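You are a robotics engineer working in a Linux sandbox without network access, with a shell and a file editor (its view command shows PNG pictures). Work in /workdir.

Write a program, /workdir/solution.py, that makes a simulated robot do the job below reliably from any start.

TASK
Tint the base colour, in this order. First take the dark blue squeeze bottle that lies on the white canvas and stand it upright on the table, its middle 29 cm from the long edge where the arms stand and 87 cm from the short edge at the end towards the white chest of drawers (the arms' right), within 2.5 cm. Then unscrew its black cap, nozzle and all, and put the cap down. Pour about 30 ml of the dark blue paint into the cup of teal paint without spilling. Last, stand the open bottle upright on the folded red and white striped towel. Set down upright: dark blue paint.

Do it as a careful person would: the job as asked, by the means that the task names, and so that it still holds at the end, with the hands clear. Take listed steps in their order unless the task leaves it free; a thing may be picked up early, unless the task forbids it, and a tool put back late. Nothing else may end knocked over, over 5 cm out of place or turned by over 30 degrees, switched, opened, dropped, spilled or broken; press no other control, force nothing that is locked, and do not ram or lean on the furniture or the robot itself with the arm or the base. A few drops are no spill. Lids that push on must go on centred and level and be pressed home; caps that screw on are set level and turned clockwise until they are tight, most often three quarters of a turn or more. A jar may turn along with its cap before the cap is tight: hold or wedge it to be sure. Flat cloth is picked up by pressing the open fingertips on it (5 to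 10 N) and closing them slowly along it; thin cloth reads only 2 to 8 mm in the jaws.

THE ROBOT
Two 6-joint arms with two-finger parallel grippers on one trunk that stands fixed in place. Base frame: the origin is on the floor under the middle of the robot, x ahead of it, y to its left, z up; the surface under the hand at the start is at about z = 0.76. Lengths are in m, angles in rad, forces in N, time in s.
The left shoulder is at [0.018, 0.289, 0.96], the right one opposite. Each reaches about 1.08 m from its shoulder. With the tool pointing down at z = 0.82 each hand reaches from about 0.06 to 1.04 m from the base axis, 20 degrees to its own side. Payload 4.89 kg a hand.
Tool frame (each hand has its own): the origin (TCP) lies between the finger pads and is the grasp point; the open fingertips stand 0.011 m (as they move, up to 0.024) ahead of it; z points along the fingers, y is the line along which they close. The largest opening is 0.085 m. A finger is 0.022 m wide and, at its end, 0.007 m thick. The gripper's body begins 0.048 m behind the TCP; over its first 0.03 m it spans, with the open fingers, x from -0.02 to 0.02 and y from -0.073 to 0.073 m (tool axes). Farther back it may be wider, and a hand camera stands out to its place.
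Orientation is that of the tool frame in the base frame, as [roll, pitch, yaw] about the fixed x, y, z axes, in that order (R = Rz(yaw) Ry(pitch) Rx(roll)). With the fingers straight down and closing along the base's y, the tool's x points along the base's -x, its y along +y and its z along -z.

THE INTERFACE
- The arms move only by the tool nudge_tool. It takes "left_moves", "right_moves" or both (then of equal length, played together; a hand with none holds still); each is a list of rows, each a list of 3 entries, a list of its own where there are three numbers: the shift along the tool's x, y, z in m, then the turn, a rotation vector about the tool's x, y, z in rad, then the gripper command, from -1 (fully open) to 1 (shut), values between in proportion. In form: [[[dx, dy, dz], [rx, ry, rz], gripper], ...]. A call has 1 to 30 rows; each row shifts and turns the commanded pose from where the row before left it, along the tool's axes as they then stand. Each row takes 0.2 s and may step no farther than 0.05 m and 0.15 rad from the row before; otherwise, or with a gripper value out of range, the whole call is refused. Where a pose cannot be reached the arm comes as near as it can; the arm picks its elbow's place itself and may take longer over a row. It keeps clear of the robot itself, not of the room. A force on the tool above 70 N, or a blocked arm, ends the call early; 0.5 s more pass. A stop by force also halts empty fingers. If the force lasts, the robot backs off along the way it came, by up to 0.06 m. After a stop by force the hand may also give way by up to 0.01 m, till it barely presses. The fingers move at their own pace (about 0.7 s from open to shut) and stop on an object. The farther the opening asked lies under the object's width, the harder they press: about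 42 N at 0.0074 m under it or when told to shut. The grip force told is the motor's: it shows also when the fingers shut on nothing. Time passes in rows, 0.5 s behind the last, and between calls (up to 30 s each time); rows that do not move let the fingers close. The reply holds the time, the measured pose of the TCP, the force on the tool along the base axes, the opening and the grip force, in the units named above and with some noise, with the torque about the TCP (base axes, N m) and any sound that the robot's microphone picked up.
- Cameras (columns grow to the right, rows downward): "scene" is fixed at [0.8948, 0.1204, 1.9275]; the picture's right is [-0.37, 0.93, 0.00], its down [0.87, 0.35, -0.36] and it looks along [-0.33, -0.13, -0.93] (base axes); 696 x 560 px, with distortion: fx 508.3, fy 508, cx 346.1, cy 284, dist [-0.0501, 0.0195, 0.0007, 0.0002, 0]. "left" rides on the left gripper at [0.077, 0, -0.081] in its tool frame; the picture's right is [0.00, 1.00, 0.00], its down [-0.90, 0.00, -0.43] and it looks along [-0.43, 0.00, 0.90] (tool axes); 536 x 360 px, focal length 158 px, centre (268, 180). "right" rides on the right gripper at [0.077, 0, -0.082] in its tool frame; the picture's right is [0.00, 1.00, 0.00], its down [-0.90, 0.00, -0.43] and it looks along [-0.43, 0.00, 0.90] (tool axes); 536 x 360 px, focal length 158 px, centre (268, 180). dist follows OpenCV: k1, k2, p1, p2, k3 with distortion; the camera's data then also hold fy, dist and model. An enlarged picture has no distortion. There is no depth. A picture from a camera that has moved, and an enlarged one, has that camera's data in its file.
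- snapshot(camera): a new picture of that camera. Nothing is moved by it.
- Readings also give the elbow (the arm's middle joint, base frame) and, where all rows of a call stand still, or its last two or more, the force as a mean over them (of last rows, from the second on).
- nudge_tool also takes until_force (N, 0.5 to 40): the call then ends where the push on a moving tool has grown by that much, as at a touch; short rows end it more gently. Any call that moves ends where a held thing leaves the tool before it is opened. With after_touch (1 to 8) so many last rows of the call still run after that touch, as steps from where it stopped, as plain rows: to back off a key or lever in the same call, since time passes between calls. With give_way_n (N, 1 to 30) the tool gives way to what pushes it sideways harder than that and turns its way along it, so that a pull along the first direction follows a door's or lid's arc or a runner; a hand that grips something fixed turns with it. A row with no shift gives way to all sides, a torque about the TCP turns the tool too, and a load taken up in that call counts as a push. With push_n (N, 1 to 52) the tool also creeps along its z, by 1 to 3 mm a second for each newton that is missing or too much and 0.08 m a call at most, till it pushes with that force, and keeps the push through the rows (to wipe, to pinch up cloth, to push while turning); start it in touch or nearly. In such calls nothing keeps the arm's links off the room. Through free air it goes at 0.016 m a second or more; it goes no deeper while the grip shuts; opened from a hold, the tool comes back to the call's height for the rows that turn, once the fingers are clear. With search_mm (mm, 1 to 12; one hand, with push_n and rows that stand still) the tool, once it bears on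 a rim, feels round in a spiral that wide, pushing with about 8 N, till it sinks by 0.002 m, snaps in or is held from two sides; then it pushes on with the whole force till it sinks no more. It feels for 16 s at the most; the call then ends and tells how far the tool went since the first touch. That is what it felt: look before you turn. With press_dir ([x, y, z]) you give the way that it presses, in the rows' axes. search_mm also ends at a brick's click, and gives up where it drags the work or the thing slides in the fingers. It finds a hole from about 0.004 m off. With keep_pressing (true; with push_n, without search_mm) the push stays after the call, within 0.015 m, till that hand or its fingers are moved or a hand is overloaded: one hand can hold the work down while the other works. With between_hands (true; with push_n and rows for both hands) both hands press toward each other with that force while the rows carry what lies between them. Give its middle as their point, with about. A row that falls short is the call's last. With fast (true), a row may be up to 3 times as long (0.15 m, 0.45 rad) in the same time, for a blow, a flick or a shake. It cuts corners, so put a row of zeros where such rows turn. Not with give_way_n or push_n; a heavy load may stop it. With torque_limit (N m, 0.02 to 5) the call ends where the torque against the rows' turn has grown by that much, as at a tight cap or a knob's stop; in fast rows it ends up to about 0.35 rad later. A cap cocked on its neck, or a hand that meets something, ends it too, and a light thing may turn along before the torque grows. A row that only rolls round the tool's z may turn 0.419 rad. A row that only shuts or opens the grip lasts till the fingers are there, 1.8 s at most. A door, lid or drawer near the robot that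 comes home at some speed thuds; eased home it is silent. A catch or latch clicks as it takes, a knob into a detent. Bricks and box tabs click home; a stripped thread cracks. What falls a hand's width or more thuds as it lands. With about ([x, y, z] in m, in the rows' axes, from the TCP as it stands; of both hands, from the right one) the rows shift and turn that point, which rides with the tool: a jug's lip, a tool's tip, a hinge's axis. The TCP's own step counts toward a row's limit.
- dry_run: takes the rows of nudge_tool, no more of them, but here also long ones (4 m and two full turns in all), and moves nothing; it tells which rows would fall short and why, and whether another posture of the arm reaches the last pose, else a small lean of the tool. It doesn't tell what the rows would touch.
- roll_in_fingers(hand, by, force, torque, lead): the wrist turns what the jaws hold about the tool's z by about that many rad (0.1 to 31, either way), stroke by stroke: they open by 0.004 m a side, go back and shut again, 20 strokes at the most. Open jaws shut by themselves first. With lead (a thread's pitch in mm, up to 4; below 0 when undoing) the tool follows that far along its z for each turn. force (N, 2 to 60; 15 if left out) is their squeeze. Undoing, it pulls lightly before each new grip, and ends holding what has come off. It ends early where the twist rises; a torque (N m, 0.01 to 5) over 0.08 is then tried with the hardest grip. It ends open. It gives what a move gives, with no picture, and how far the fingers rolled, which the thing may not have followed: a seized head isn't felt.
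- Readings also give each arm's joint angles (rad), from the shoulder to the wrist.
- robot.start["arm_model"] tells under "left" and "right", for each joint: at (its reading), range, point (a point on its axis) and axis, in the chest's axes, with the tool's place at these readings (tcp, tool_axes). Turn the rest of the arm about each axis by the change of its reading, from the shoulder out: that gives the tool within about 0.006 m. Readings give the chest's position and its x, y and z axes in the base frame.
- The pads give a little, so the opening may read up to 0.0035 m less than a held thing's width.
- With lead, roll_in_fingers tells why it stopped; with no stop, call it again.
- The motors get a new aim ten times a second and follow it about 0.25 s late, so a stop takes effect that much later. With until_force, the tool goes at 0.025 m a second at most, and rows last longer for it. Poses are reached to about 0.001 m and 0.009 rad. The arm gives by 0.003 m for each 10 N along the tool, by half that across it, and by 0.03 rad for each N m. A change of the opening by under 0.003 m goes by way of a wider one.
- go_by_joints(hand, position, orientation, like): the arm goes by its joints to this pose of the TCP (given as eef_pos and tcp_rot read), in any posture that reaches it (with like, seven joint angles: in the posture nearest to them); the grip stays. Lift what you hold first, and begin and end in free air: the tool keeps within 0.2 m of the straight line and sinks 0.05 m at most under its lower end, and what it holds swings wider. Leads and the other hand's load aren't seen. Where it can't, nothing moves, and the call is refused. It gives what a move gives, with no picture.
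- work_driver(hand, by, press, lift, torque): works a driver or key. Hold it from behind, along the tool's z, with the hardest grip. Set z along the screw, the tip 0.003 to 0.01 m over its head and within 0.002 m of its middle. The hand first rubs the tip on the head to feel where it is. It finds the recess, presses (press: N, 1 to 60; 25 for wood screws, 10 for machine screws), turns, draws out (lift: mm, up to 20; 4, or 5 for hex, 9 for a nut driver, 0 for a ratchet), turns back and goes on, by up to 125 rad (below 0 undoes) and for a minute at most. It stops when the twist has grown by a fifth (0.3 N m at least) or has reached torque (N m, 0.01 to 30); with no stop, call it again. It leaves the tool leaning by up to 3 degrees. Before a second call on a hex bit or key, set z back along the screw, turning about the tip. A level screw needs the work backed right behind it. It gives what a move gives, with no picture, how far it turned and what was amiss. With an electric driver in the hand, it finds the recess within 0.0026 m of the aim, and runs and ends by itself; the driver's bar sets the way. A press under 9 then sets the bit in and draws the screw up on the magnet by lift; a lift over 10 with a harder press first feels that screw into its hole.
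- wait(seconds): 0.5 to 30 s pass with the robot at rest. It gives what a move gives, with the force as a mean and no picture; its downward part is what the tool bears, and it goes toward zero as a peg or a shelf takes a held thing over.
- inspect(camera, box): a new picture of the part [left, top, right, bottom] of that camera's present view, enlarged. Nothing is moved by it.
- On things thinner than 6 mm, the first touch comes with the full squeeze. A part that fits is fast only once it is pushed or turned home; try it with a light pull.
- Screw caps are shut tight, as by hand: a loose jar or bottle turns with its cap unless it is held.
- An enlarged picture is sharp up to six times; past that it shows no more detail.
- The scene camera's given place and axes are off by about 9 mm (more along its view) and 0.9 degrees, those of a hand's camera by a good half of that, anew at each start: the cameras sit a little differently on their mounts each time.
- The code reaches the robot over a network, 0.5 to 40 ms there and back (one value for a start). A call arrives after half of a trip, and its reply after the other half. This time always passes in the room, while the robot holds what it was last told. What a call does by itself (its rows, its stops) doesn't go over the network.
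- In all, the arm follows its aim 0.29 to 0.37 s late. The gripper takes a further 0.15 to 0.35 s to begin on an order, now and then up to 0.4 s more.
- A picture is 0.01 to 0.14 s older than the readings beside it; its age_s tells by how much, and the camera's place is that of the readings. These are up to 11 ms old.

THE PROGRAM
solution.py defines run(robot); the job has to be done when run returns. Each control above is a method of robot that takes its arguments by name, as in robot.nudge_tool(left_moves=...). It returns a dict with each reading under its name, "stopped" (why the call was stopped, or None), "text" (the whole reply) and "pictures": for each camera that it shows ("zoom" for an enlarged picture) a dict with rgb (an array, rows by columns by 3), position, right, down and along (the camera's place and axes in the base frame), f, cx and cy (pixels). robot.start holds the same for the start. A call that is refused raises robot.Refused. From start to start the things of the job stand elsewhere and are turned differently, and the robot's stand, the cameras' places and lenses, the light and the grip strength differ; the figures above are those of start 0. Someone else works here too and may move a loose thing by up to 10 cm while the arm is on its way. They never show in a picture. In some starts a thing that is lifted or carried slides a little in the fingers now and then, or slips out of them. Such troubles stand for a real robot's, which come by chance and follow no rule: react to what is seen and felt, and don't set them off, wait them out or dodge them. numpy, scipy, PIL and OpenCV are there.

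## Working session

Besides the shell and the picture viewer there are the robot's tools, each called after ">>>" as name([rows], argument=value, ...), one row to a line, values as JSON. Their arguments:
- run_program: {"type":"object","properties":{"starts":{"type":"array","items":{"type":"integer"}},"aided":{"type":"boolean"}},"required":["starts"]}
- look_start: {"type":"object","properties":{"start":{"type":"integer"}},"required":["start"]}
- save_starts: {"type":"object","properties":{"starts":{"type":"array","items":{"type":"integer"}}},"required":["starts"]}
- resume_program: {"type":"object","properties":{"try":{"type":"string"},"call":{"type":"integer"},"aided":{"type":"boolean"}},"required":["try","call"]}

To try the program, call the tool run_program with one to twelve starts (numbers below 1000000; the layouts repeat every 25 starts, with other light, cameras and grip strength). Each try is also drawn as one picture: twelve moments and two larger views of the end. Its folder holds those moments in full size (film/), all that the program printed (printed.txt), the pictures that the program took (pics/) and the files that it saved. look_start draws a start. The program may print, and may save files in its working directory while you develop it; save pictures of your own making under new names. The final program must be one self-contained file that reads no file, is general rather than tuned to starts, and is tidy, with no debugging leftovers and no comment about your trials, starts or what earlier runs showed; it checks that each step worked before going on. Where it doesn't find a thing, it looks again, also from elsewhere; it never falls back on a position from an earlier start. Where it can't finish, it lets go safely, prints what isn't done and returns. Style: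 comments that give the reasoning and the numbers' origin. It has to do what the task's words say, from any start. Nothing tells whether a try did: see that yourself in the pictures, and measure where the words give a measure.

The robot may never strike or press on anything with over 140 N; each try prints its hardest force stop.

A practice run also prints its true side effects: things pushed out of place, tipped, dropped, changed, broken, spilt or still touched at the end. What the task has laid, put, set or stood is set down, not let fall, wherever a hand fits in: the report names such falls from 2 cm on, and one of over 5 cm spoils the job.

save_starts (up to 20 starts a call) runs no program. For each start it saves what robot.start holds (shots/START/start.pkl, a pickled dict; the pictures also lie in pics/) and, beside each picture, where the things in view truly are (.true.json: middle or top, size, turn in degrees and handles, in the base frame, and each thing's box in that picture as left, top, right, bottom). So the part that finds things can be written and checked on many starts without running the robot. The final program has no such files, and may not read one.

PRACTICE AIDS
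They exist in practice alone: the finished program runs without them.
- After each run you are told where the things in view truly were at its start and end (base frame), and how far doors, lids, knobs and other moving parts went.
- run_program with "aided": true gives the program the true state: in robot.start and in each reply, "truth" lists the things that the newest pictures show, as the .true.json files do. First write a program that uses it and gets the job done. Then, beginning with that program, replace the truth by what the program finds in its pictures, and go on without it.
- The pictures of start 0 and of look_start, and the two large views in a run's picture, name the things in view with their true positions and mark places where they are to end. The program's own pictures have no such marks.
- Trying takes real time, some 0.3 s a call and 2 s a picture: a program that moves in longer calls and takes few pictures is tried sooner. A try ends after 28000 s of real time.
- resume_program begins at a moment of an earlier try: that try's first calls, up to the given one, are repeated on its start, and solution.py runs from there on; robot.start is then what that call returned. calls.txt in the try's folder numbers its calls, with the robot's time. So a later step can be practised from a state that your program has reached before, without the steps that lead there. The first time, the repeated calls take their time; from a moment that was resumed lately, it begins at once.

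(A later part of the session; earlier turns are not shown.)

```bash
cd /workdir; cat src/p1.py src/p2.py
```

```text
"""Tint the base colour.

The right hand takes the dark blue bottle off the canvas, stands it on the mark and holds it while the
left hand unscrews the cap and puts it down. The right hand then pours, while the left hand's camera
reads the paint's level in the cup, and stands the bottle on the towel. Everything is located in
pictures; every path is first tried on a ball model of the arms. Units: m, rad, N, s, ml.
"""
from collections import namedtuple
from copy import copy
from itertools import product

import cv2
import numpy as np
from scipy.ndimage import gaussian_filter1d, map_coordinates, maximum_filter1d
from scipy.spatial.transform import Rotation

deg = np.radians
UP = np.array([0.0, 0.0, 1.0])

# ---- What the task gives.
TABLE_Z = 0.76                      # only a guide: every set-down is by touch
MARK_FROM_LONG_EDGE, MARK_FROM_SHORT_EDGE = 0.29, 0.87
DOSE, LEEWAY = 30.0, 3.5            # less than the leeway is not topped up: that could not be done finer
FULL_OPENING = 0.085
PAD_HALF_WIDTH, PAD_THICKNESS = 0.011, 0.007

# ---- Sizes of the things, measured in enlarged pictures. Lengths on the bottle count from its foot.
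RADIUS = 0.0218
BODY = np.array([(0.0, 0.0185), (0.001, 0.0205), (0.0035, RADIUS), (0.094, RADIUS), (0.099, 0.0208),
                 (0.104, 0.0178), (0.108, 0.0132)])                                  # (length, radius)
CAP = np.array([(0.111, 0.0118), (0.1245, 0.0118)])
NOZZLE = np.array([(0.115, 0.009), (0.149, 0.003)])                                  # a cone inside cap and nozzle
MOUTH, MOUTH_RADIUS = 0.122, 0.009
NECK = np.array([(0.111, MOUTH_RADIUS), (MOUTH, MOUTH_RADIUS)])
CUP_HEIGHT, CUP_RADIUS = 0.112, 0.045
PAINT_HEIGHT, PAINT_RADIUS, CUP_TAPER = 0.0885, 0.0387, 0.14    # one ring of the inner wall, and its slope
MENISCUS = 0.0009       # the still paint's edge climbs the wall by so much; the first drops shake it down
TOWEL_SIDE, TOWEL_HEIGHT = 0.16, 0.018
CANVAS_HEIGHT = 0.088
EDGE_INSET = 0.005      # seen from above, the table's bright top ends this far inside its edges

# ---- How the bottle is held.
GRIP_AT = 0.052         # at its centre of mass, so that its weight does not swivel it between the pads
LEAN = deg(30)          # the fingers point this far towards its foot. Upright, the hand then slants down
#                         by as much: wrist and camera stay off the table, the wrist off its singularity
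SLIDE = 0.025           # room kept under the carried bottle, in case it slides down in the fingers
HOVER = 0.042           # a set-down is felt from this height on: the slide, and a clearance


class Trouble(Exception):
    """A step did not work out, but a new look and another attempt may mend it."""


class Lost(Trouble):
    """What the hand held has left it."""


class OutOfReach(Trouble):
    """This hand has no clear way to where it is needed."""


class GiveUp(Exception):
    """The job cannot be finished."""


# ======================================================================================== geometry

Pose = namedtuple("Pose", "p R")


def unit(v):
    return v / np.linalg.norm(v)


def rotation(vector):
    return cv2.Rodrigues(np.asarray(vector, float))[0]


def turn_of(R):
    return Rotation.from_matrix(R).as_rotvec()


def flat(heading):
    """The level unit vector with this heading."""
    return np.array([np.cos(heading), np.sin(heading), 0.0])


def heading_of(v):
    return np.arctan2(v[1], v[0])


def wrap(angle):
    return (angle + np.pi) % (2 * np.pi) - np.pi


def at_height(point, z):
    return np.array([point[0], point[1], z])


def apart(a, b):
    """The distance seen from above."""
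    return float(np.hypot(a[0] - b[0], a[1] - b[1]))


def shifted(pose, by):
    return Pose(pose.p + by, pose.R)


def backed(pose, by):
    """The pose drawn back along the fingers."""
    return shifted(pose, -by * pose.R[:, 2])


def fanned(first, step, count):
    """Angles to try: the first, then ever farther to either side of it."""
    return [first + step * k * sign for k in range(count + 1) for sign in ((-1, 1) if k else (1,))]


def pointing(heading, slant):
    """The tool's axes when it points along a heading, slanting down; its camera is below or behind."""
    z = flat(heading) * np.cos(slant) - UP * np.sin(slant)
    y = np.cross(UP, flat(heading))
    return np.column_stack([np.cross(y, z), y, z])


STRAIGHT_DOWN = pointing(0.0, np.pi / 2)


def fingertip(opening):
    """How far the fingertips stand ahead of the TCP: 11 mm open, 24 mm shut, on the arc of a 57 mm link."""
    return 0.011 + 0.0572 * (np.sqrt(1 - (opening / 2 / 0.0572 - 0.103) ** 2) - 0.768)


class Bottle(namedtuple("Bottle", "foot axis")):
    """The middle of a bottle's foot and the direction towards its cap, in the base or in a tool frame."""

    def at(self, length):
        return self.foot + length * self.axis

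    def reversed(self):
        """The bottle with its body in the same place and its cap at the other end."""
        return Bottle(self.at(0.1), -self.axis)

    def in_base(self, pose):
        return Bottle(pose.p + pose.R @ self.foot, pose.R @ self.axis)

    @property
    def tilt(self):
        return float(np.arccos(np.clip(self.axis[2], -1, 1)))

    @property
    def stands(self):
        return self.tilt < deg(45)

    def balls(self, slide=0.0):
        """Balls (x, y, z, radius) round the bottle, and round its foot after a slide, as far as it stands."""
        lowest = 0.02 - slide * max(self.axis[2], 0)
        return np.array([[*self.at(s), r] for s, r in ((lowest, 0.026), (0.02, 0.026), (0.055, 0.026),
                                                       (0.09, 0.026), (0.118, 0.014), (0.142, 0.01))])


def grip(lean=LEAN, ahead=0.007):
    """A bottle in the tool frame. With its axis 7 mm ahead of the TCP the palm is clear of it and the
    fingertips stay 3 mm above what it lies on."""
    axis = np.array([-np.cos(lean), 0.0, -np.sin(lean)])
    return Bottle(np.array([0.0, 0.0, ahead]) - GRIP_AT * axis, axis)


def lean_of(held):
    return float(np.arcsin(-held.axis[2]))


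def holding(held, point, heading, tilt=0.0, length=0.0, roll=0.0):
    """The tool pose that brings the held bottle's axis, at this length, to a point, with the bottle
    tilted from upright towards the heading and the hand rolled about its axis."""
    def frame(axis, across):
        across = unit(across - axis * (across @ axis))
        return np.column_stack([axis, across, np.cross(axis, across)])

    axis = UP * np.cos(tilt) + flat(heading) * np.sin(tilt)
    across = rotation(axis * roll) @ np.cross(UP, flat(heading))
    R = frame(axis, across) @ frame(held.axis, np.array([0.0, 1.0, 0.0])).T
    return Pose(point - R @ held.at(length), R)


def pouring(held, cup, heading, tilt):
    """The tool pose for a tilt over the cup. The lip stays 5 mm past the cup's middle, because a slow
    stream clings to the neck and leaves it farther back, and just so high that whatever of the bottle is
    within 7 cm behind the lip clears the rim: with room for a slide at first, by 14 mm once it pours."""
    back = np.linspace(0, MOUTH, 62)
    below = np.interp(MOUTH - back, [0.094, 0.112], [RADIUS - MOUTH_RADIUS, 0.001])
    behind = back * np.sin(tilt) - below * np.cos(tilt)
    drop = (back * np.cos(tilt) + below * np.sin(tilt))[behind < 0.07].max()
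    margin = np.interp(tilt, deg([0, 45, 70]), [SLIDE + 0.032, SLIDE + 0.005, 0.014])
    lip = at_height(cup, TABLE_Z + CUP_HEIGHT + drop + margin) + 0.005 * flat(heading)
    mouth = lip + MOUTH_RADIUS * (UP * np.sin(tilt) - flat(heading) * np.cos(tilt))
    return holding(held, mouth, heading, tilt, MOUTH)


def over_lying(bottle, lean, roll, opening):
    """The deepest grasp of a lying bottle that keeps the fingertips off its support, and the hold it gives."""
    heading = heading_of(bottle.axis)
    R = holding(grip(lean), bottle.foot, heading, np.pi / 2, roll=roll).R
    corners = [R @ (x, side * (w / 2 + PAD_THICKNESS), fingertip(w)) for w in (opening, 2 * RADIUS)
               for x in (-PAD_HALF_WIDTH, PAD_HALF_WIDTH) for side in (-1, 1)]
    spare = 0.001 if roll else 0.003        # a rolled hand has only 6 mm of pad to spare for the bottle
    held = grip(lean, max(0.007, (min(c[2] for c in corners) + RADIUS - spare) / R[2, 2]))
    return holding(held, bottle.at(GRIP_AT), heading, np.pi / 2, GRIP_AT, roll), held


# ======================================================================================== the arms

Plan = namedtuple("Plan", "margin poses q")     # the least clearance on the way, the way, the last joints
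NO_PLAN = Plan(-1.0, [], None)
MAST_RADIUS = 0.04                              # of the post between the shoulders, as far as dry_run shuns it
ROOMY, TIGHT = 0.025, 0.006                     # a clearance that ends the search, and the least allowed


def best_of(options, enough=ROOMY):
    """The first of (margin, ...) options with enough room, else the roomiest one, if that will do."""
    best = None
    for option in options:
        if option[0] >= enough:
            return option
        if option[0] >= TIGHT and (best is None or option[0] > best[0] + 0.002):
            best = option
    return best


def ball_gap(a, b):
    return float((np.linalg.norm(a[:, None, :3] - b[None, :, :3], axis=2) - a[:, None, 3] - b[None, :, 3]).min())


class Room:
    """Where things are, as far as they have been seen, and how far a set of balls is from them."""

    def __init__(self):
        self.long_edge = self.short_edge = self.canvas_edge = None      # an x, a y and an x
        self.mark = self.cup = self.towel = self.cap = self.bottle = None

    def on_table(self, point):
        """Whether a point is over the free strip of the table, between its long edge and the canvas."""
        return self.long_edge < point[0] < (self.canvas_edge or 2) and 0 < point[1] - self.short_edge < 2

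    def support(self, point):
        """The height of what is under a point, or None off the table."""
        if self.canvas_edge is not None and 0 <= point[0] - self.canvas_edge < 0.35:
            return TABLE_Z + CANVAS_HEIGHT
        if self.towel is not None and apart(point, self.towel) < 0.55 * TOWEL_SIDE:
            return TABLE_Z + TOWEL_HEIGHT
        return TABLE_Z if self.on_table(point) else None

    def patches(self, near, size):
        """Eight places on the table that are free this far round, the nearest to a point first."""
        taken = [(self.cup, CUP_RADIUS + 0.04), (self.towel, 0.72 * TOWEL_SIDE), (self.cap, 0.04)]
        steps = 0.06 * np.arange(-6, 7)
        places = [at_height(near, TABLE_Z) + (x, y, 0) for x in steps for y in steps
                  if self.long_edge + size + 0.03 < near[0] + x < self.canvas_edge - size - 0.03]
        return sorted((place for place in places if all(at is None or apart(place, at) > r + size for at, r in taken)),
                      key=lambda place: apart(place, near))[:8]

    def boxes(self, skip):
        """(low corner, high corner, allowance): the allowance is for level tops, whose height is well known."""
        boxes = [((-0.1, -0.56, 0), (0.17, 0.56, 0.81), 0.0),           # the robot's beam
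                 ((self.long_edge or 0.2, -2, 0), (2, 2, TABLE_Z), 0.015)]
        if self.short_edge is not None:
            # The chest of drawers is beyond the short edge; tall supplies stand in the far corner.
            boxes.append(((-2, -2, 0), (2, self.short_edge - 0.10, 1.2), 0.0))
            boxes.append(((self.long_edge + 0.5, -2, 0), (2, self.short_edge + 0.3, 1.07), 0.0))
        if self.canvas_edge is not None:
            top = TABLE_Z + CANVAS_HEIGHT + (0 if "row" in skip else 2 * RADIUS)
            boxes.append(((self.canvas_edge, -2, 0), (2, 2, top), 0.015 if "row" in skip else 0.005))
        posts = {"cup": (self.cup, CUP_RADIUS, CUP_HEIGHT), "cap": (self.cap, 0.015, 0.045),
                 "towel": (self.towel, 0.6 * TOWEL_SIDE, TOWEL_HEIGHT)}
        for name, (place, r, height) in posts.items():
            if place is not None and name not in skip:
                boxes.append(((place[0] - r, place[1] - r, 0), (place[0] + r, place[1] + r, TABLE_Z + height),
                              0.015 if name == "towel" else 0.0))
        return [np.array(column, float) for column in zip(*boxes)]

    def clearance(self, balls, skip=()):
        low, high, allowance = self.boxes(skip)
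        centres = balls[:, None, :3]
        outside = np.maximum(np.maximum(low - centres, centres - high), 0)
        gaps = np.linalg.norm(outside, axis=2) - balls[:, None, 3]
        gap = np.minimum(gaps + allowance, 3 * gaps).min()
        if self.bottle is not None and "bottle" not in skip:
            gap = min(gap, ball_gap(balls, self.bottle.balls()))
        return float(gap)


class Link:
    """The robot's controls and its newest readings."""

    def __init__(self, robot):
        self.robot, self.readings = robot, robot.start

    def call(self, control, **arguments):
        try:
            reply = getattr(self.robot, control)(**arguments)
        except self.robot.Refused as refusal:
            self.readings = self.robot.wait(seconds=0.5)      # a call that was broken off may have moved an arm
            raise Trouble(f"{control} was refused ({refusal})") from None
        if "t" in reply:
            self.readings = reply
        return reply


class Arm:
    """One arm: its model, the planning of its paths and its moves."""

    JOINTS = [0, 1, 3, 4, 5, 6]         # of the seven readings; the third belongs to no joint
    CAMERA = np.array([0.077, 0.0, -0.081])
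    CAMERA_TILT = np.arcsin(0.43)
    # Balls round the hand (x, y, z, radius in the tool frame): wrist, body, palm, camera, a box, knuckles.
    HAND = np.array([(0, 0, -0.2, 0.043), (0, 0, -0.16, 0.043), (0, 0, -0.122, 0.043), (0, 0, -0.078, 0.03),
                     (0.083, 0, -0.1, 0.021), (-0.042, 0, -0.103, 0.027),
                     (0, 0.058, -0.078, 0.022), (0, -0.058, -0.078, 0.022)])

    def __init__(self, link, room, name):
        self.link, self.room, self.name = link, room, name
        self.other = None
        self.opening = FULL_OPENING     # as ordered
        self.holds = None               # the width of what it holds
        self.held = None                # the bottle in the tool frame, if that is what it holds
        self.missed = []                # aims that it fell short of, and that are not planned with again
        self.mount = np.zeros(4)        # the camera's error: a shift in its own axes, and a roll
        start = link.readings
        model, chest = start["arm_model"][name], np.array(start["chest axes"]).T
        self.q0, self.limits = np.array(model["at"])[self.JOINTS], np.array(model["range"])[self.JOINTS]
        self.limits[2] = 0.15, 2.78     # the elbow: short of stretched, and of the fold that dry_run objects to
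        self.points = np.array(model["point"])[self.JOINTS] @ chest.T + start["chest position"]
        self.axes = np.array([unit(chest @ a) for a in np.array(model["axis"])[self.JOINTS]])
        self.tool = Pose(chest @ model["tcp"] + start["chest position"],
                         Rotation.from_matrix(chest @ np.array(model["tool_axes"]).T).as_matrix())
        self.base = self.points[0]
        self.side = np.sign(self.base[1])               # 1 for the left arm, -1 for the right one
        self.first_pose, self.first_view = self.pose, View(start["pictures"][name])

    # ---- readings

    def read(self, what):
        return self.link.readings[f"{self.name}_{what}"]

    @property
    def pose(self):
        return Pose(np.array(self.read("eef_pos")), Rotation.from_euler("xyz", self.read("tcp_rot")).as_matrix())

    @property
    def q(self):
        return np.array(self.read("joint angles"))[self.JOINTS]

    @property
    def gap(self):
        return self.read("finger_gap")

    @property
    def bottle(self):
        return self.held and self.held.in_base(self.pose)

    # ---- model

    def chain(self, q):
        """The tool's pose, and a point and the direction of each joint's axis."""
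        R, t, points, axes = np.eye(3), np.zeros(3), [], []
        for point, axis, angle in zip(self.points, self.axes, q - self.q0):
            point, axis = R @ point + t, R @ axis
            points.append(point)
            axes.append(axis)
            turn = rotation(axis * angle)
            R, t = turn @ R, turn @ (t - point) + point
        return Pose(R @ self.tool.p + t, R @ self.tool.R), np.array(points), np.array(axes)

    def solve(self, pose, q):
        """The joints for a pose that is near the one of q (damped Newton steps), or None."""
        for _ in range(12):
            now, points, axes = self.chain(q)
            error = np.r_[pose.p - now.p, 0.3 * cv2.Rodrigues(pose.R @ now.R.T)[0].ravel()]
            if np.linalg.norm(error) < 5e-4:
                return q
            J = np.vstack([np.cross(axes, now.p - points).T, 0.3 * axes.T])
            step = J.T @ np.linalg.solve(J @ J.T + 1e-5 * np.eye(6), error)
            q = q + step * min(1.0, 0.4 / np.abs(step).max())
        return None

    def balls(self, q, opening):
        """Balls round the upper arm, round the rest of the arm with the hand, and round the fingers."""
        pose, (_, shoulder, elbow, wrist1, wrist2, wrist3), _ = self.chain(q)

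        def row(a, b, count, radius):
            return np.column_stack([np.linspace(a, b, count), np.full(count, radius)])

        def placed(balls):
            return np.column_stack([balls[:, :3] @ pose.R.T + pose.p, balls[:, 3]])

        fingers = np.array([(0, side * (opening / 2 + y), fingertip(opening) + z, r) for side in (-1, 1)
                            for y, z, r in ((0.005, -0.011, 0.012), (0.007, -0.03, 0.013), (0.022, -0.054, 0.019))])
        return (row(shoulder, elbow + wrist2 - wrist1, 7, 0.065),
                np.vstack([row(elbow, wrist1, 8, 0.052), row(wrist1, wrist2, 4, 0.052),
                           row(wrist2, wrist3, 3, 0.052), placed(self.HAND)]),
                placed(fingers))

    def body(self, q=None):
        return np.vstack(self.balls(self.q if q is None else q, self.gap))

    def between(self, a, b):
        """The pose at a share of the way from a to b. The turn is split into a heading and a tilt from
        straight down, so that an upright bottle stays upright, and the heading goes round on the side away
        from the last joint's stop, which lies opposite the arm's direction."""
        def numbers(pose):
            x, y, z, w = Rotation.from_matrix(pose.R @ STRAIGHT_DOWN.T).as_quat()
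            outward = heading_of(pose.p - self.base)
            heading = outward + wrap(2 * np.arctan2(z, w) - outward)
            return np.r_[pose.p, heading, turn_of(rotation(-heading * UP) @ pose.R @ STRAIGHT_DOWN.T)]

        first, change = numbers(a), numbers(b) - numbers(a)
        if np.linalg.norm(turn_of(a.R.T @ b.R)) < 0.2:
            change[3] = wrap(change[3])

        def at(share):
            n = first + share * change
            return Pose(n[:3], rotation(n[3] * UP) @ rotation(n[4:]) @ STRAIGHT_DOWN)

        return at, np.linalg.norm(change[:3]), np.linalg.norm(change[3:])

    # ---- planning

    def trace(self, poses, after=None, skip=(), other=None):
        """Follows straight legs through the poses in the model, from here or from the end of a plan.
        skip names what is meant to be near: things of the room, "fingers" or the "other" arm."""
        if after is NO_PLAN:
            return NO_PLAN
        pose, q = (self.pose, self.q) if after is None else (after.poses[-1], after.q)
        margin = 1.0 if after is None else after.margin
        opening = 0.058 if self.held else max(self.opening, self.holds or 0)
        other = self.other.body() if other is None else other
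        for target in poses:
            at, length, angle = self.between(pose, target)
            count = int(np.ceil(max(length / 0.035, angle / 0.2, 1)))
            for k in range(1, count + 1):
                pose = at(k / count)
                q = self.solve(pose, q)
                if q is None:
                    return NO_PLAN
                upper, lower, fingers = self.balls(q, opening)
                moving = lower if "fingers" in skip else np.vstack([lower, fingers])
                if self.held and "fingers" not in skip:
                    bottle = self.held.in_base(pose)
                    moving = np.vstack([moving, bottle.balls(SLIDE)])
                # Joint stops, a stretched elbow and a straight wrist count as 1 cm for each 0.05 rad left.
                joints = min((q - self.limits[:, 0]).min(), (self.limits[:, 1] - q).min(), np.sin(q[4]) - 0.3)
                whole = np.vstack([upper, moving])
                margin = min(margin, 0.2 * joints, self.room.clearance(moving[2:], skip),
                             (np.hypot(whole[:, 0], whole[:, 1]) - whole[:, 3]).min() - MAST_RADIUS,
                             ball_gap(lower[12:], upper) - 0.015,
                             1.0 if "other" in skip else ball_gap(whole, other) - 0.025)
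                if margin < TIGHT:
                    return NO_PLAN
            if any(np.linalg.norm(target.p - p) < 0.02 and np.linalg.norm(target.R - R) < 0.2 for p, R in self.missed):
                return NO_PLAN
        return Plan(margin, ([] if after is None else after.poses) + list(poses), q)

    def route(self, goal, after=None, **how):
        """The lowest way to a pose that is clear: straight, or up, across and down."""
        if after is NO_PLAN or np.linalg.norm(goal.p - 0.242 * goal.R[:, 2] - self.base) > 0.93:   # the wrist's reach
            return NO_PLAN
        here = self.pose if after is None else after.poses[-1]
        limit = 1.0 if after is None else after.margin
        start = Plan(1.0, [here], self.q if after is None else after.q)

        def ways():
            yield self.trace([goal], start, **how)
            top = max(here.p[2], goal.p[2])
            for z in (top, top + 0.03, top + 0.08, top + 0.15, top + 0.24):
                yield self.trace([Pose(at_height(here.p, z), here.R), Pose(at_height(goal.p, z), goal.R), goal],
                                 start, **how)

        way = best_of(ways())
        if way is None:
            return NO_PLAN
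        return Plan(min(limit, way.margin), ([] if after is None else after.poses) + way.poses[1:], way.q)

    def viewing(self, target, distance, heading, elevation):
        """The tool pose from which the camera sees a point 7 degrees off its axis, away from the fingers."""
        R = pointing(heading, elevation + self.CAMERA_TILT - deg(7))
        eye = target + distance * (UP * np.sin(elevation) - flat(heading) * np.cos(elevation))
        return Pose(eye - R @ self.CAMERA, R)

    def pixels(self, points):
        """Where points are in the camera's present picture."""
        in_tool = (points - self.pose.p) @ self.pose.R
        return self.first_view.remounted(self.mount).project(in_tool @ self.first_pose.R.T + self.first_pose.p)

    # ---- moves

    def send(self, rows, **options):
        reply = self.link.call("nudge_tool", **{f"{self.name}_moves": rows}, **options)
        if self.holds and self.gap < 0.6 * self.holds:
            self.holds = self.held = None
            raise Lost(f"the {self.name} hand has lost its hold")
        return reply["stopped"]

    def move(self, *poses, step=0.048, turn=0.14, ease=True, **options):
        """Straight legs through the poses, at most step and turn a row. Returns whether a touch ended it."""
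        command = float(1 - 2 * self.opening / FULL_OPENING)
        pose, calls = self.pose, [[]]
        for target in poses:
            at, length, angle = self.between(pose, target)
            rows = max(length / step, angle / turn) * (np.pi / 2 if ease else 1)
            parts = int(rows // 30) + 1
            count = int(rows / parts) + 1
            shares = np.arange(1, count + 1) / count
            if ease:                                    # a cosine profile starts and stops without a jolt
                shares = (1 - np.cos(np.pi * shares)) / 2
            for part in range(parts):
                if len(calls[-1]) + count > 30:
                    calls.append([])
                for share in shares:
                    new = at((part + share) / parts)
                    calls[-1].append([(pose.R.T @ (new.p - pose.p)).tolist(),
                                      turn_of(pose.R.T @ new.R).tolist(), command])
                    pose = new
        for rows in calls:
            stopped = self.send(rows, **options)
            if stopped and "until_force" in options:
                return True
            if stopped:
                raise Trouble(f"the {self.name} arm was stopped ({stopped})")
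        if np.linalg.norm(self.pose.p - pose.p) > 0.015:
            self.missed += poses
            raise Trouble(f"the {self.name} arm fell short of its aim")
        return False

    def settle(self, pose):
        """Long moves end up to 2 mm off; a short one takes that out."""
        if np.linalg.norm(self.pose.p - pose.p) > 0.0007:
            self.move(pose)

    def go(self, goal, step=0.048, **how):
        plan = self.route(goal, **how)
        if plan is NO_PLAN:
            raise Trouble(f"the {self.name} arm has no clear way")
        self.move(*plan.poses, step=step)

    def open(self, opening=FULL_OPENING):
        self.opening, self.holds, self.held = opening, None, None
        self.send([[[0, 0, 0], [0, 0, 0], float(1 - 2 * opening / FULL_OPENING)]])

    def shut(self, width):
        """Shuts the fingers and tells whether they hold something of this width (the pads give 3.5 mm)."""
        self.opening = 0.0
        self.send([[[0, 0, 0], [0, 0, 0], 1.0]])
        if -0.004 < self.gap - width < 0.003 and self.read("grasp_force") > 5:
            self.holds = width
        return self.holds is not None
```

```bash
cd /workdir; cat src/p3.py
```

```text
# ======================================================================================== pictures

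class View:
    """A picture without distortion, and the camera that took it."""

    def __init__(self, picture):
        self.rgb = np.asarray(picture["rgb"], np.float32)
        self.eye = np.asarray(picture["position"])
        self.axes = np.column_stack([picture[name] for name in ("right", "down", "along")])
        self.f, self.centre = picture["f"], np.array([picture["cx"], picture["cy"]]) - 0.5
        self.robot = np.full(self.rgb.shape[:2], np.inf, np.float32)    # how far away the robot is in a pixel

    def remounted(self, error):
        """The same picture from a camera that is shifted (in its own axes) and rolled by error."""
        view = copy(self)
        view.eye, view.axes = self.eye + self.axes @ error[:3], self.axes @ rotation(error[3] * UP)
        return view

    def project(self, points):
        local = (points - self.eye) @ self.axes
        return self.centre + self.f * local[..., :2] / np.maximum(local[..., 2:], 1e-3)

    def on_plane(self, pixel, z):
        ray = self.axes @ np.r_[(pixel - self.centre) / self.f, 1.0]
        return self.eye + ray * (z - self.eye[2]) / min(ray[2], -1e-3)

    def cover(self, points):
        """The pixels that a convex thing covers."""
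        mask = np.zeros(self.robot.shape, np.uint8)
        corners = cv2.convexHull(np.clip(self.project(points) * 8, -1e6, 1e6).round().astype(np.int32))
        return cv2.fillConvexPoly(mask, corners, 1, shift=3) > 0

    def hide(self, balls):
        for ball in sorted(balls, key=lambda ball: -np.linalg.norm(ball[:3] - self.eye)):
            distance, depth = np.linalg.norm(ball[:3] - self.eye), (ball[:3] - self.eye) @ self.axes[:, 2]
            if depth > max(ball[3], 0.3 * distance):
                u, v = self.project(ball[:3]).round().astype(int).tolist()
                cv2.circle(self.robot, (u, v), int(self.f * ball[3] * distance / depth ** 2), float(distance), -1)

    def open_to(self, point):
        """The pixels in which no part of the robot is nearer than the point."""
        return self.robot > np.linalg.norm(point - self.eye)

    def colours(self):
        """Red, green and blue as shares of the grey table's or the canvas's, which make up the brighter
        half of every view: that takes out the exposure and the colour cast."""
        rgb = cv2.GaussianBlur(self.rgb, (0, 0), 0.8)
        free = rgb[np.isinf(self.robot) & (rgb.max(axis=2) < 250)]
        if len(free) < 100:
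            free = rgb.reshape(-1, 3)
        darkest = free.min(axis=1)
        return np.moveaxis(rgb / (np.median(free[darkest >= np.median(darkest)], axis=0) + 1), 2, 0)

    def from_above(self, image, z, xs, ys):
        """An image laid out on a level plane, rows along x; NaN where the plane is not seen."""
        points = np.stack(np.broadcast_arrays(xs[:, None], ys[None, :], z), axis=-1)
        return sample(np.where(np.isinf(self.robot), image, np.nan), self.project(points))


def sample(image, pixels):
    return map_coordinates(image.astype(np.float32), [pixels[..., 1], pixels[..., 0]], order=1, cval=np.nan)


def rings(origin, axis, profile):
    """Points on a turned shape with this profile of (length, radius)."""
    u = unit(np.cross(axis, np.eye(3)[np.argmin(np.abs(axis))]))
    angles = np.linspace(0, 2 * np.pi, 40, endpoint=False)[:, None]
    circle = np.cos(angles) * u + np.sin(angles) * np.cross(axis, u)
    return np.vstack([origin + length * axis + radius * circle for length, radius in profile])


def blobs(mask, least):
    """The connected parts of a mask with at least so many pixels, the six largest first."""
    count, labels, stats, _ = cv2.connectedComponentsWithStats(mask.astype(np.uint8))
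    order = 1 + np.argsort(-stats[1:, cv2.CC_STAT_AREA])[:6]
    return [labels == k for k in order if stats[k, cv2.CC_STAT_AREA] >= least]


def closed(mask, width):
    """A mask with its gaps filled up to this width in pixels."""
    disc = cv2.getStructuringElement(cv2.MORPH_ELLIPSE, (int(width) | 1,) * 2)
    return cv2.morphologyEx(mask.astype(np.uint8), cv2.MORPH_CLOSE, disc) > 0


def middle_of(mask):
    moments = cv2.moments(mask.astype(np.uint8), binaryImage=True)
    return np.array([moments["m10"], moments["m01"]]) / max(moments["m00"], 1)


def align(view, blob, points):
    """Shifts a convex thing along the table till it covers the blob. Returns how well they match (the
    pixels they share, over those of either) and the shift."""
    z = points[:, 2].mean()
    aim = view.on_plane(middle_of(blob), z)
    shift, seen = aim - points.mean(axis=0), view.open_to(aim)
    for _ in range(6):
        cover = view.cover(points + shift) & seen
        if not cover.any():
            return 0.0, shift
        shift = shift + aim - view.on_plane(middle_of(cover), z)
    return (cover & blob).sum() / (cover | blob).sum(), shift


def outline(parts, x, span, seen):
    """Pixels along the joint outline of parts(x), a list of the pixels of convex parts; their outward
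    normals; and how far each moves along its normal when a number of x changes by its span."""
    now, moved = parts(x), [parts(x + 0.1 * change) for change in np.diag(span)]
    hulls = [cv2.convexHull(part.astype(np.float32), returnPoints=False).ravel() for part in now]
    found = []
    for k, hull in enumerate(hulls):
        hull = np.r_[hull, hull[0]]
        way = np.r_[0, np.cumsum(np.linalg.norm(np.diff(now[k][hull], axis=0), axis=1))]
        spots = np.arange(0, way[-1], max(3.0, way[-1] / 300))

        def along(pixels, ahead=0):
            return np.column_stack([np.interp((spots + ahead) % way[-1], way, c) for c in pixels[k][hull].T])

        points, tangents = along(now), along(now, 1) - along(now, -1)
        normals = tangents[:, ::-1] * (1, -1) / np.linalg.norm(tangents, axis=1, keepdims=True)
        rates = [10 * ((along(pixels) - points) * normals).sum(axis=1) for pixels in moved]
        keep = sample(seen, points) > 0.5
        for other in set(range(len(now))) - {k}:
            polygon = now[other][hulls[other]].astype(np.float32)
            keep &= [cv2.pointPolygonTest(polygon, tuple(point), False) < 0 for point in points.tolist()]
        found.append(np.column_stack([points, normals, *rates])[keep])
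    return np.vstack(found)


def edges_across(image, points, normals, reach):
    """How much of an edge there is at each pixel of a line across each point, from 0 to 1. Faint edges
    count nearly as much as strong ones, because the glossy bottle mirrors its surroundings at its outline
    and has its strongest edge some mm inside. An edge that is darker outside counts less."""
    lines = points[:, None] + np.arange(-reach, reach + 1)[:, None] * normals[:, None]
    sideways = 1.5 * normals[:, None, ::-1] * (1, -1)
    profiles = np.stack([sum(sample(channel, lines + k * sideways) for k in (-1, 0, 1)) / 3
                         for channel in np.moveaxis(image, 2, 0)], axis=-1)
    rise = np.nan_to_num(np.gradient(profiles, axis=1))
    steep = np.linalg.norm(rise, axis=2)
    steep = np.maximum(steep - gaussian_filter1d(steep, 4, axis=1), 0)        # soft shadows are no edges
    grain = 0.04 * (np.nan_to_num(profiles).mean(axis=2) + 40)
    edges = steep ** 2 / (maximum_filter1d(steep, 5, axis=1) ** 2 + grain ** 2)
    return edges * np.where(rise.sum(axis=2) > 0, 1.0, 0.3)


def fit_outline(image, seen, span, *shapes):
    """Finds the numbers x, within the span about zero, that put the outline of parts(x) on edges of the
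    image: by trying all of a grid, finer each round, and pulling the best of it onto the edges near it.
    Returns x and the mean edge score."""
    image = np.where(seen[..., None], cv2.GaussianBlur(image, (0, 0), 0.8), np.nan)
    x, span, score = np.zeros(len(span)), np.array(span, float), 0.0
    steps = 15 if len(x) < 4 else 11
    grid = np.stack(np.meshgrid(*[np.linspace(-1, 1, steps)] * len(x)), axis=-1).reshape(-1, len(x))
    for _ in range(4):
        points, normals, rates = np.split(np.vstack([outline(parts, x, span, seen) for parts in shapes]), [2, 4], axis=1)
        if len(points) < 20:
            return x, 0.0
        reach = int(min(np.abs(rates).sum(axis=1).max(), 120)) + 5
        offsets, rows = np.arange(-reach, reach + 1), np.arange(len(points))
        edges = edges_across(image, points, normals, reach)
        blur = max(0.7, np.abs(rates).mean(axis=0).max() / steps)
        tried = np.clip(reach + grid @ rates.T, 0, 2 * reach).round().astype(int)
        best = grid[gaussian_filter1d(edges, blur, axis=1)[rows, tried].sum(axis=1).argmax()]
        for _ in range(25):
            off = offsets - (rates @ best)[:, None]
            near = edges * np.exp(-0.5 * (off / blur) ** 2) / (2.5 * blur)
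            best = best + np.linalg.solve(rates.T @ (near.sum(axis=1)[:, None] * rates) + np.eye(len(x)),
                                          rates.T @ (near * off).sum(axis=1))
        x, span, score = x + span * best, 0.35 * span, float(near.sum(axis=1).mean())
    return x, score


def pad_corners(side):
    """An open finger's pad in the tool frame: 37.3 mm long, 6.5 mm thick, its corners rounded by 4.8 mm."""
    tip = fingertip(FULL_OPENING)
    face = [(PAD_HALF_WIDTH - 0.0048 * (1 - np.cos(a)), tip - 0.0048 * (1 - np.sin(a)))
            for a in np.linspace(0, np.pi / 2, 5)] + [(PAD_HALF_WIDTH, tip - 0.0373)]
    return np.array([(sign * x, side * (FULL_OPENING / 2 + y), z)
                     for x, z in face for sign in (-1, 1) for y in (0, 0.0065)])


def gripper_parts(gap):
    """Convex parts in the tool frame that cover the gripper as its own camera sees it, with 1.5 mm to spare."""
    def slab(half_width, y0, y1, z):
        return [(x, y, z) for x in (-half_width, half_width) for y in (y0, y1)]

    tip, y = fingertip(gap), gap / 2
    finger = [slab(0.0125, y - 0.0015, y + 0.0085, tip + 0.0015) + slab(0.0125, y - 0.0015, y + 0.016, tip - 0.008) +
              slab(0.0125, y - 0.0015, y + 0.018, tip - 0.04),
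              slab(0.016, y - 0.002, y + 0.036, tip - 0.036) + slab(0.022, 0.0, 0.078, -0.075)]
    palm = slab(0.02, -0.025, 0.025, -0.046) + slab(0.04, -0.04, 0.04, -0.075)
    return [np.array(part) * (1, side, 1) for part in finger for side in (-1, 1)] + [np.array(palm)]


def find_mount(view, pose):
    """How a hand's camera really sits, from where it shows the black finger pads against the table."""
    pads = [pad_corners(side) @ pose.R.T + pose.p for side in (-1, 1)]
    silhouette = np.clip(view.colours().max(axis=0), 0.5, 0.65)[..., None].repeat(3, axis=2) * 1000 - 500
    error, score = fit_outline(silhouette, np.isinf(view.robot), (0.012, 0.012, 0.02, deg(1.5)),
                               lambda x: [view.remounted(x).project(pad) for pad in pads])
    return error if score > 0.2 else None


def find_step(view, image, z, xs, ys, axis):
    """Where an image, laid out on a plane, rises most along x (axis 0) or y (axis 1), and by how much."""
    above = np.ma.masked_invalid(view.from_above(image, z, xs, ys))
    profile = np.ma.median(above, axis=1 - axis).filled(np.nan)
    rise = np.nan_to_num(profile[4:] - profile[:-4])
    k = rise.argmax()
    near = slice(max(k - 3, 0), k + 4)
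    weights = np.maximum(rise[near], 0) ** 2 + 1e-9
    return float(np.average((xs, ys)[axis][2:-2][near], weights=weights)), float(rise[k])


def find_table_edge(view, xs, ys, axis):
    """The brown floor has a third of the table's blue; a glare on the table has only 1.5 times as much."""
    place, rise = find_step(view, np.log(view.colours()[2] + 0.05), TABLE_Z, xs, ys, axis)
    return place - EDGE_INSET if rise > 0.5 else None


def find_canvas_edge(view, xs, ys):
    """The canvas's top is the brightest thing; before it come its shadow and its duller front."""
    place, rise = find_step(view, view.colours().mean(axis=0) ** 2, TABLE_Z + CANVAS_HEIGHT, xs, ys, 0)
    return place if rise > 0.2 else None


def find_cup(view, room):
    """The cup is clear, so what shows is the teal paint in it. The teal bottle has another shape."""
    red, green, blue = view.colours()
    teal = (np.minimum(green, blue) - red > 0.3 * green) & (green > 0.2) & (blue < 1.2 * green)
    teal &= np.isinf(view.robot)
    paint = rings(TABLE_Z * UP, UP, [(0.003, PAINT_RADIUS - CUP_TAPER * PAINT_HEIGHT), (PAINT_HEIGHT, PAINT_RADIUS)])
    scale = view.f / max(view.eye[2] - TABLE_Z, 0.25)               # pixels a metre
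    found = []
    for blob in blobs(closed(teal, 0.008 * scale), 0.0005 * scale ** 2):
        match, shift = align(view, blob, paint)
        if match > 0.6 and room.on_table(shift):
            found.append((match, at_height(shift, TABLE_Z)))
    return max(found, key=lambda option: option[0])[1] if found else None


def find_towel(view, room):
    """Its red stripes, 36 mm apart, are merged; a disc of the towel's area is then slid over them."""
    red, green, blue = view.colours()
    stripes = (red - np.maximum(green, blue) > 0.3 * red) & (green - blue < 0.15 * red) & (red > 0.3)
    cell = 0.004
    xs, ys = room.long_edge + np.arange(-0.1, 0.55, cell), room.short_edge + np.arange(0.0, 1.8, cell)
    above = view.from_above(stripes, TABLE_Z + TOWEL_HEIGHT, xs, ys)
    towel = closed(above > 0.5, 0.05 / cell)
    disc = cv2.getStructuringElement(cv2.MORPH_ELLIPSE, (int(1.1 * TOWEL_SIDE / cell) | 1,) * 2).astype(np.float32)
    votes = np.where(towel, 1.0, np.where(np.isnan(above), 0.0, -1.0))
    score = cv2.filter2D(votes, -1, disc / disc.sum(), borderType=cv2.BORDER_CONSTANT)
    if score.max() < 0.3:
        return None
    i, j = np.nonzero(score > score.max() - 0.03)
    return np.array([xs[i].mean(), ys[j].mean(), TABLE_Z])


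def navy_blobs(view):
    """Dark blue patches, with the highlights in them filled."""
    red, green, blue = view.colours()
    navy = (blue - np.maximum(red, green) > 0.22 * blue + 0.01) & (blue < 0.55) & np.isinf(view.robot)
    scale = view.f / max(view.eye[2] - TABLE_Z, 0.25)
    return blobs(closed(navy, 0.01 * scale), 0.0003 * scale ** 2)


def guess_bottles(view, blob, room):
    """The ways in which the bottle could rest where a dark blue patch is. Standing, it mirrors the table,
    and the patch may be its shoulder alone; lying, the patch does not tell at which end the cap is."""
    standing, lying = [], []
    for support in (TABLE_Z, TABLE_Z + TOWEL_HEIGHT, TABLE_Z + CANVAS_HEIGHT):
        for length in (0.06, 0.09):
            foot = at_height(view.on_plane(middle_of(blob), support + length), support)
            if room.support(foot) == support and (view.cover(rings(foot, UP, BODY)) & blob).sum() > 0.6 * blob.sum():
                standing.append(Bottle(foot, UP))
        for axis in map(flat, deg(np.arange(0, 360, 15))):
            foot = UP * (support + RADIUS)
            match, shift = align(view, blob, dark_core(Bottle(foot, axis)))
            if match > 0.4 and room.support(foot + shift + GRIP_AT * axis) == support:
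                lying.append((match, Bottle(foot + shift, axis)))
    if not lying:
        return standing
    best = max(lying, key=lambda option: option[0])[1]
    return standing + [best, best.reversed()]


def dark_core(bottle):
    """What looks dark of the bottle: towards its outline it mirrors what it rests on. Lying, the mirrored
    horizon runs 45 degrees from the line of sight, like the outline of a thinner bottle that lies higher."""
    if bottle.stands:
        return rings(*bottle, BODY * (1, 0.92))
    return rings(bottle.foot + 0.3 * RADIUS * UP, bottle.axis, BODY * (1, 0.69))


def fit_resting(view, guess, capped):
    """Fits a bottle that rests within 2 cm of the guess: first its core and its cap or neck to the dark part
    of the picture, then its outline to the edges near that. Returns the evidence for it and the bottle, or
    None if the picture does not bear it out."""
    def moved(x):
        if guess.stands:
            return Bottle(guess.foot + (*x, 0), UP)
        axis = rotation(x[2] * UP) @ guess.axis
        return Bottle(guess.at(GRIP_AT + x[0]) + x[1] * np.cross(UP, guess.axis) - GRIP_AT * axis, axis)

    def seen_as(x, body):
        return [view.project(part) for part in (body, rings(*moved(x), CAP if capped else NECK))]

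    # A standing bottle mirrors more of the table (up to 0.3 of its brightness; shadows keep over 0.4).
    # A right fit scores about 0.55 on its edges when standing and 0.3 when lying, a wrong one half of that.
    darker_than, least_score = (0.33, 0.36) if guess.stands else (0.18, 0.18)
    span, polish = ((0.015, 0.015), (0.003, 0.003)) if guess.stands else ((0.02, 0.013, 0.2), (0.01, 0.002, 0.03))
    red, green, blue = view.colours()
    dark = (np.maximum(red, green) < darker_than) & (blue > 0.8 * np.maximum(red, green))
    seen = view.open_to(guess.at(GRIP_AT))
    rough = np.zeros(len(span))
    for _ in range(2):
        rough = rough + fit_outline(np.dstack([~dark] * 3) * np.float32(100), seen, span,
                                    lambda x: seen_as(rough + x, dark_core(moved(rough + x))))[0]
    shapes = [lambda x: seen_as(rough + x, rings(*moved(rough + x), BODY))]
    if not guess.stands:
        shapes.append(lambda x: [view.project(dark_core(moved(rough + x)))])
    fine, score = fit_outline(view.rgb, seen, polish, *shapes)
    bottle = moved(rough + fine)
    core = view.cover(dark_core(bottle)) & seen
    if score < least_score or dark[core].sum() < 0.72 * core.sum():
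        return None
    # The body looks much the same either way round; the cap and the nozzle are darker than what is beside them.
    brightness, beyond = np.minimum(red + green + blue, 3.3), seen & ~view.cover(rings(*bottle, BODY))
    top, near, far = (view.cover(rings(*bottle, NOZZLE + (0, wider))) & beyond for wider in (0.0, 0.003, 0.008))
    beside = far & ~near
    contrast = 1 - brightness[top].mean() / (brightness[beside].mean() + 0.01) if top.any() and beside.any() else 0.0
    return 2 * score + contrast, bottle


def fit_held(view, pose, held):
    """The bottle in the tool frame, from its outline in the hand's own camera; held itself unless it has
    clearly slid. The pads let it move in their plane only. The foot's edge tells the shift across the
    line of sight, the width the shift along it, and the width's taper the swivel."""
    sight = unit((held.foot - (view.eye - pose.p) @ pose.R) * (1, 0, 1))
    across = np.cross((0, 1, 0), sight)

    def moved(x):
        return Bottle(held.foot + x[0] * across + x[1] * sight + (0, x[3], 0), rotation([0, x[2], 0]) @ held.axis)

    def fit(start, span):
        x, score = fit_outline(view.rgb, view.robot > 0, span,
                               lambda x: [view.project(rings(*moved(start + x).in_base(pose), BODY))])
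        return score, start + x

    def unmoved(x):     # within what the fit and the grasp are good to
        return np.all(np.abs(x[:3]) < (0.004, 0.007, deg(7)))

    score, x = fit(np.zeros(4), (0.003, 0.004, deg(3), 0.001))
    if score < 0.42 or not unmoved(x):
        fits = [fit(np.array([out, 0.005 + 0.3 * out, swivel, x[3] * (score > 0.35)]), (0.005, 0.014, deg(10), 0.0005))
                for out in np.arange(-0.008, 0.05, 0.008) for swivel in deg([-9, 9])]
        score, x = max(fits + [(score + 0.05, x)], key=lambda option: option[0])
    return held if score < 0.3 or unmoved(x) else moved(x * (1, 1, 1, 0))


def crowded_side(view, bottle):
    """The side (1 for its left, -1 for its right, or 0) on which a coloured thing lies so close to a lying
    bottle that a finger would not fit in between."""
    colours = view.colours()
    coloured = np.ptp(colours, axis=0) > 0.3 * colours.max(axis=0) + 0.04
    shares = []
    for side in (-1, 1):
        points = np.array([bottle.at(length) + side * out * np.cross(UP, bottle.axis)
                           for length in np.linspace(0.02, 0.085, 14) for out in np.linspace(0.032, 0.048, 5)])
        shares.append(np.nan_to_num(sample(coloured, view.project(points))).mean())
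    return 0 if max(shares) < 0.15 else (-1, 1)[int(np.argmax(shares))]


def paint_ring(surface, rise, angles):
    """The paint's edge on the cup's wall when it is this much above the middle of its present surface."""
    outward = np.stack([np.cos(angles), np.sin(angles), 0 * angles], axis=-1)
    return surface + rise * UP + (PAINT_RADIUS + CUP_TAPER * (surface[2] + rise - TABLE_Z - PAINT_HEIGHT)) * outward


def fit_surface(view, cup):
    """The middle of the paint's surface in a close view of the cup from the side, or None."""
    red, green, blue = view.colours()
    guess, angles = at_height(cup, TABLE_Z + PAINT_HEIGHT), np.linspace(0, 2 * np.pi, 60, endpoint=False)

    def paint(x):
        return [view.project(np.vstack([paint_ring(guess + x, rise, angles) for rise in (0, -0.03)]))]

    grey = 100 - 500 * np.clip(np.maximum(green, blue) - red - 0.08, 0, 0.2)
    x, score = fit_outline(np.dstack([grey] * 3), view.open_to(guess), (0.025, 0.025, 0.008), paint)
    return guess + x if score > 0.15 else None


def paint_edge(view, surface):
    """How far above the surface the paint's far edge is, at 81 places along the wall; NaN where it is not
    clear. Both paints have next to no red, while the table shows through the wall above them."""
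    angles = heading_of(surface - view.eye) + np.linspace(-1.0, 1.0, 81)
    rises = np.arange(-0.004, 0.017, 0.0001)
    pixels = view.project(np.array([paint_ring(surface, rise, angles) for rise in rises]))
    edge = np.full(len(angles), np.nan)
    for k, red in enumerate(sample(cv2.GaussianBlur(view.rgb[..., 0], (0, 0), 0.6), pixels).T):
        paint, wall = np.median(red[:20]), np.median(red[-40:])
        half = (paint + wall) / 2
        clear = np.flatnonzero(np.convolve(red > half, np.ones(30), "valid") == 30)     # 3 mm of bare wall
        if wall > 1.5 * paint + 20 and len(clear) and clear[0] > 0:
            edge[k] = np.interp(half, red[clear[0] - 1:clear[0] + 1], rises[clear[0] - 1:clear[0] + 1])
    return edge


def volume_between(surface, before, now):
    """The ml by which the paint has grown between two readings of its edge, or None."""
    rises = (now - before)[np.isfinite(now - before)]
    if len(rises) < 20:
        return None
    rise = np.median(rises)
    radius = apart(paint_ring(surface, rise / 2, np.zeros(1))[0], surface)
    return float(1e6 * np.pi * radius ** 2 * rise)
```

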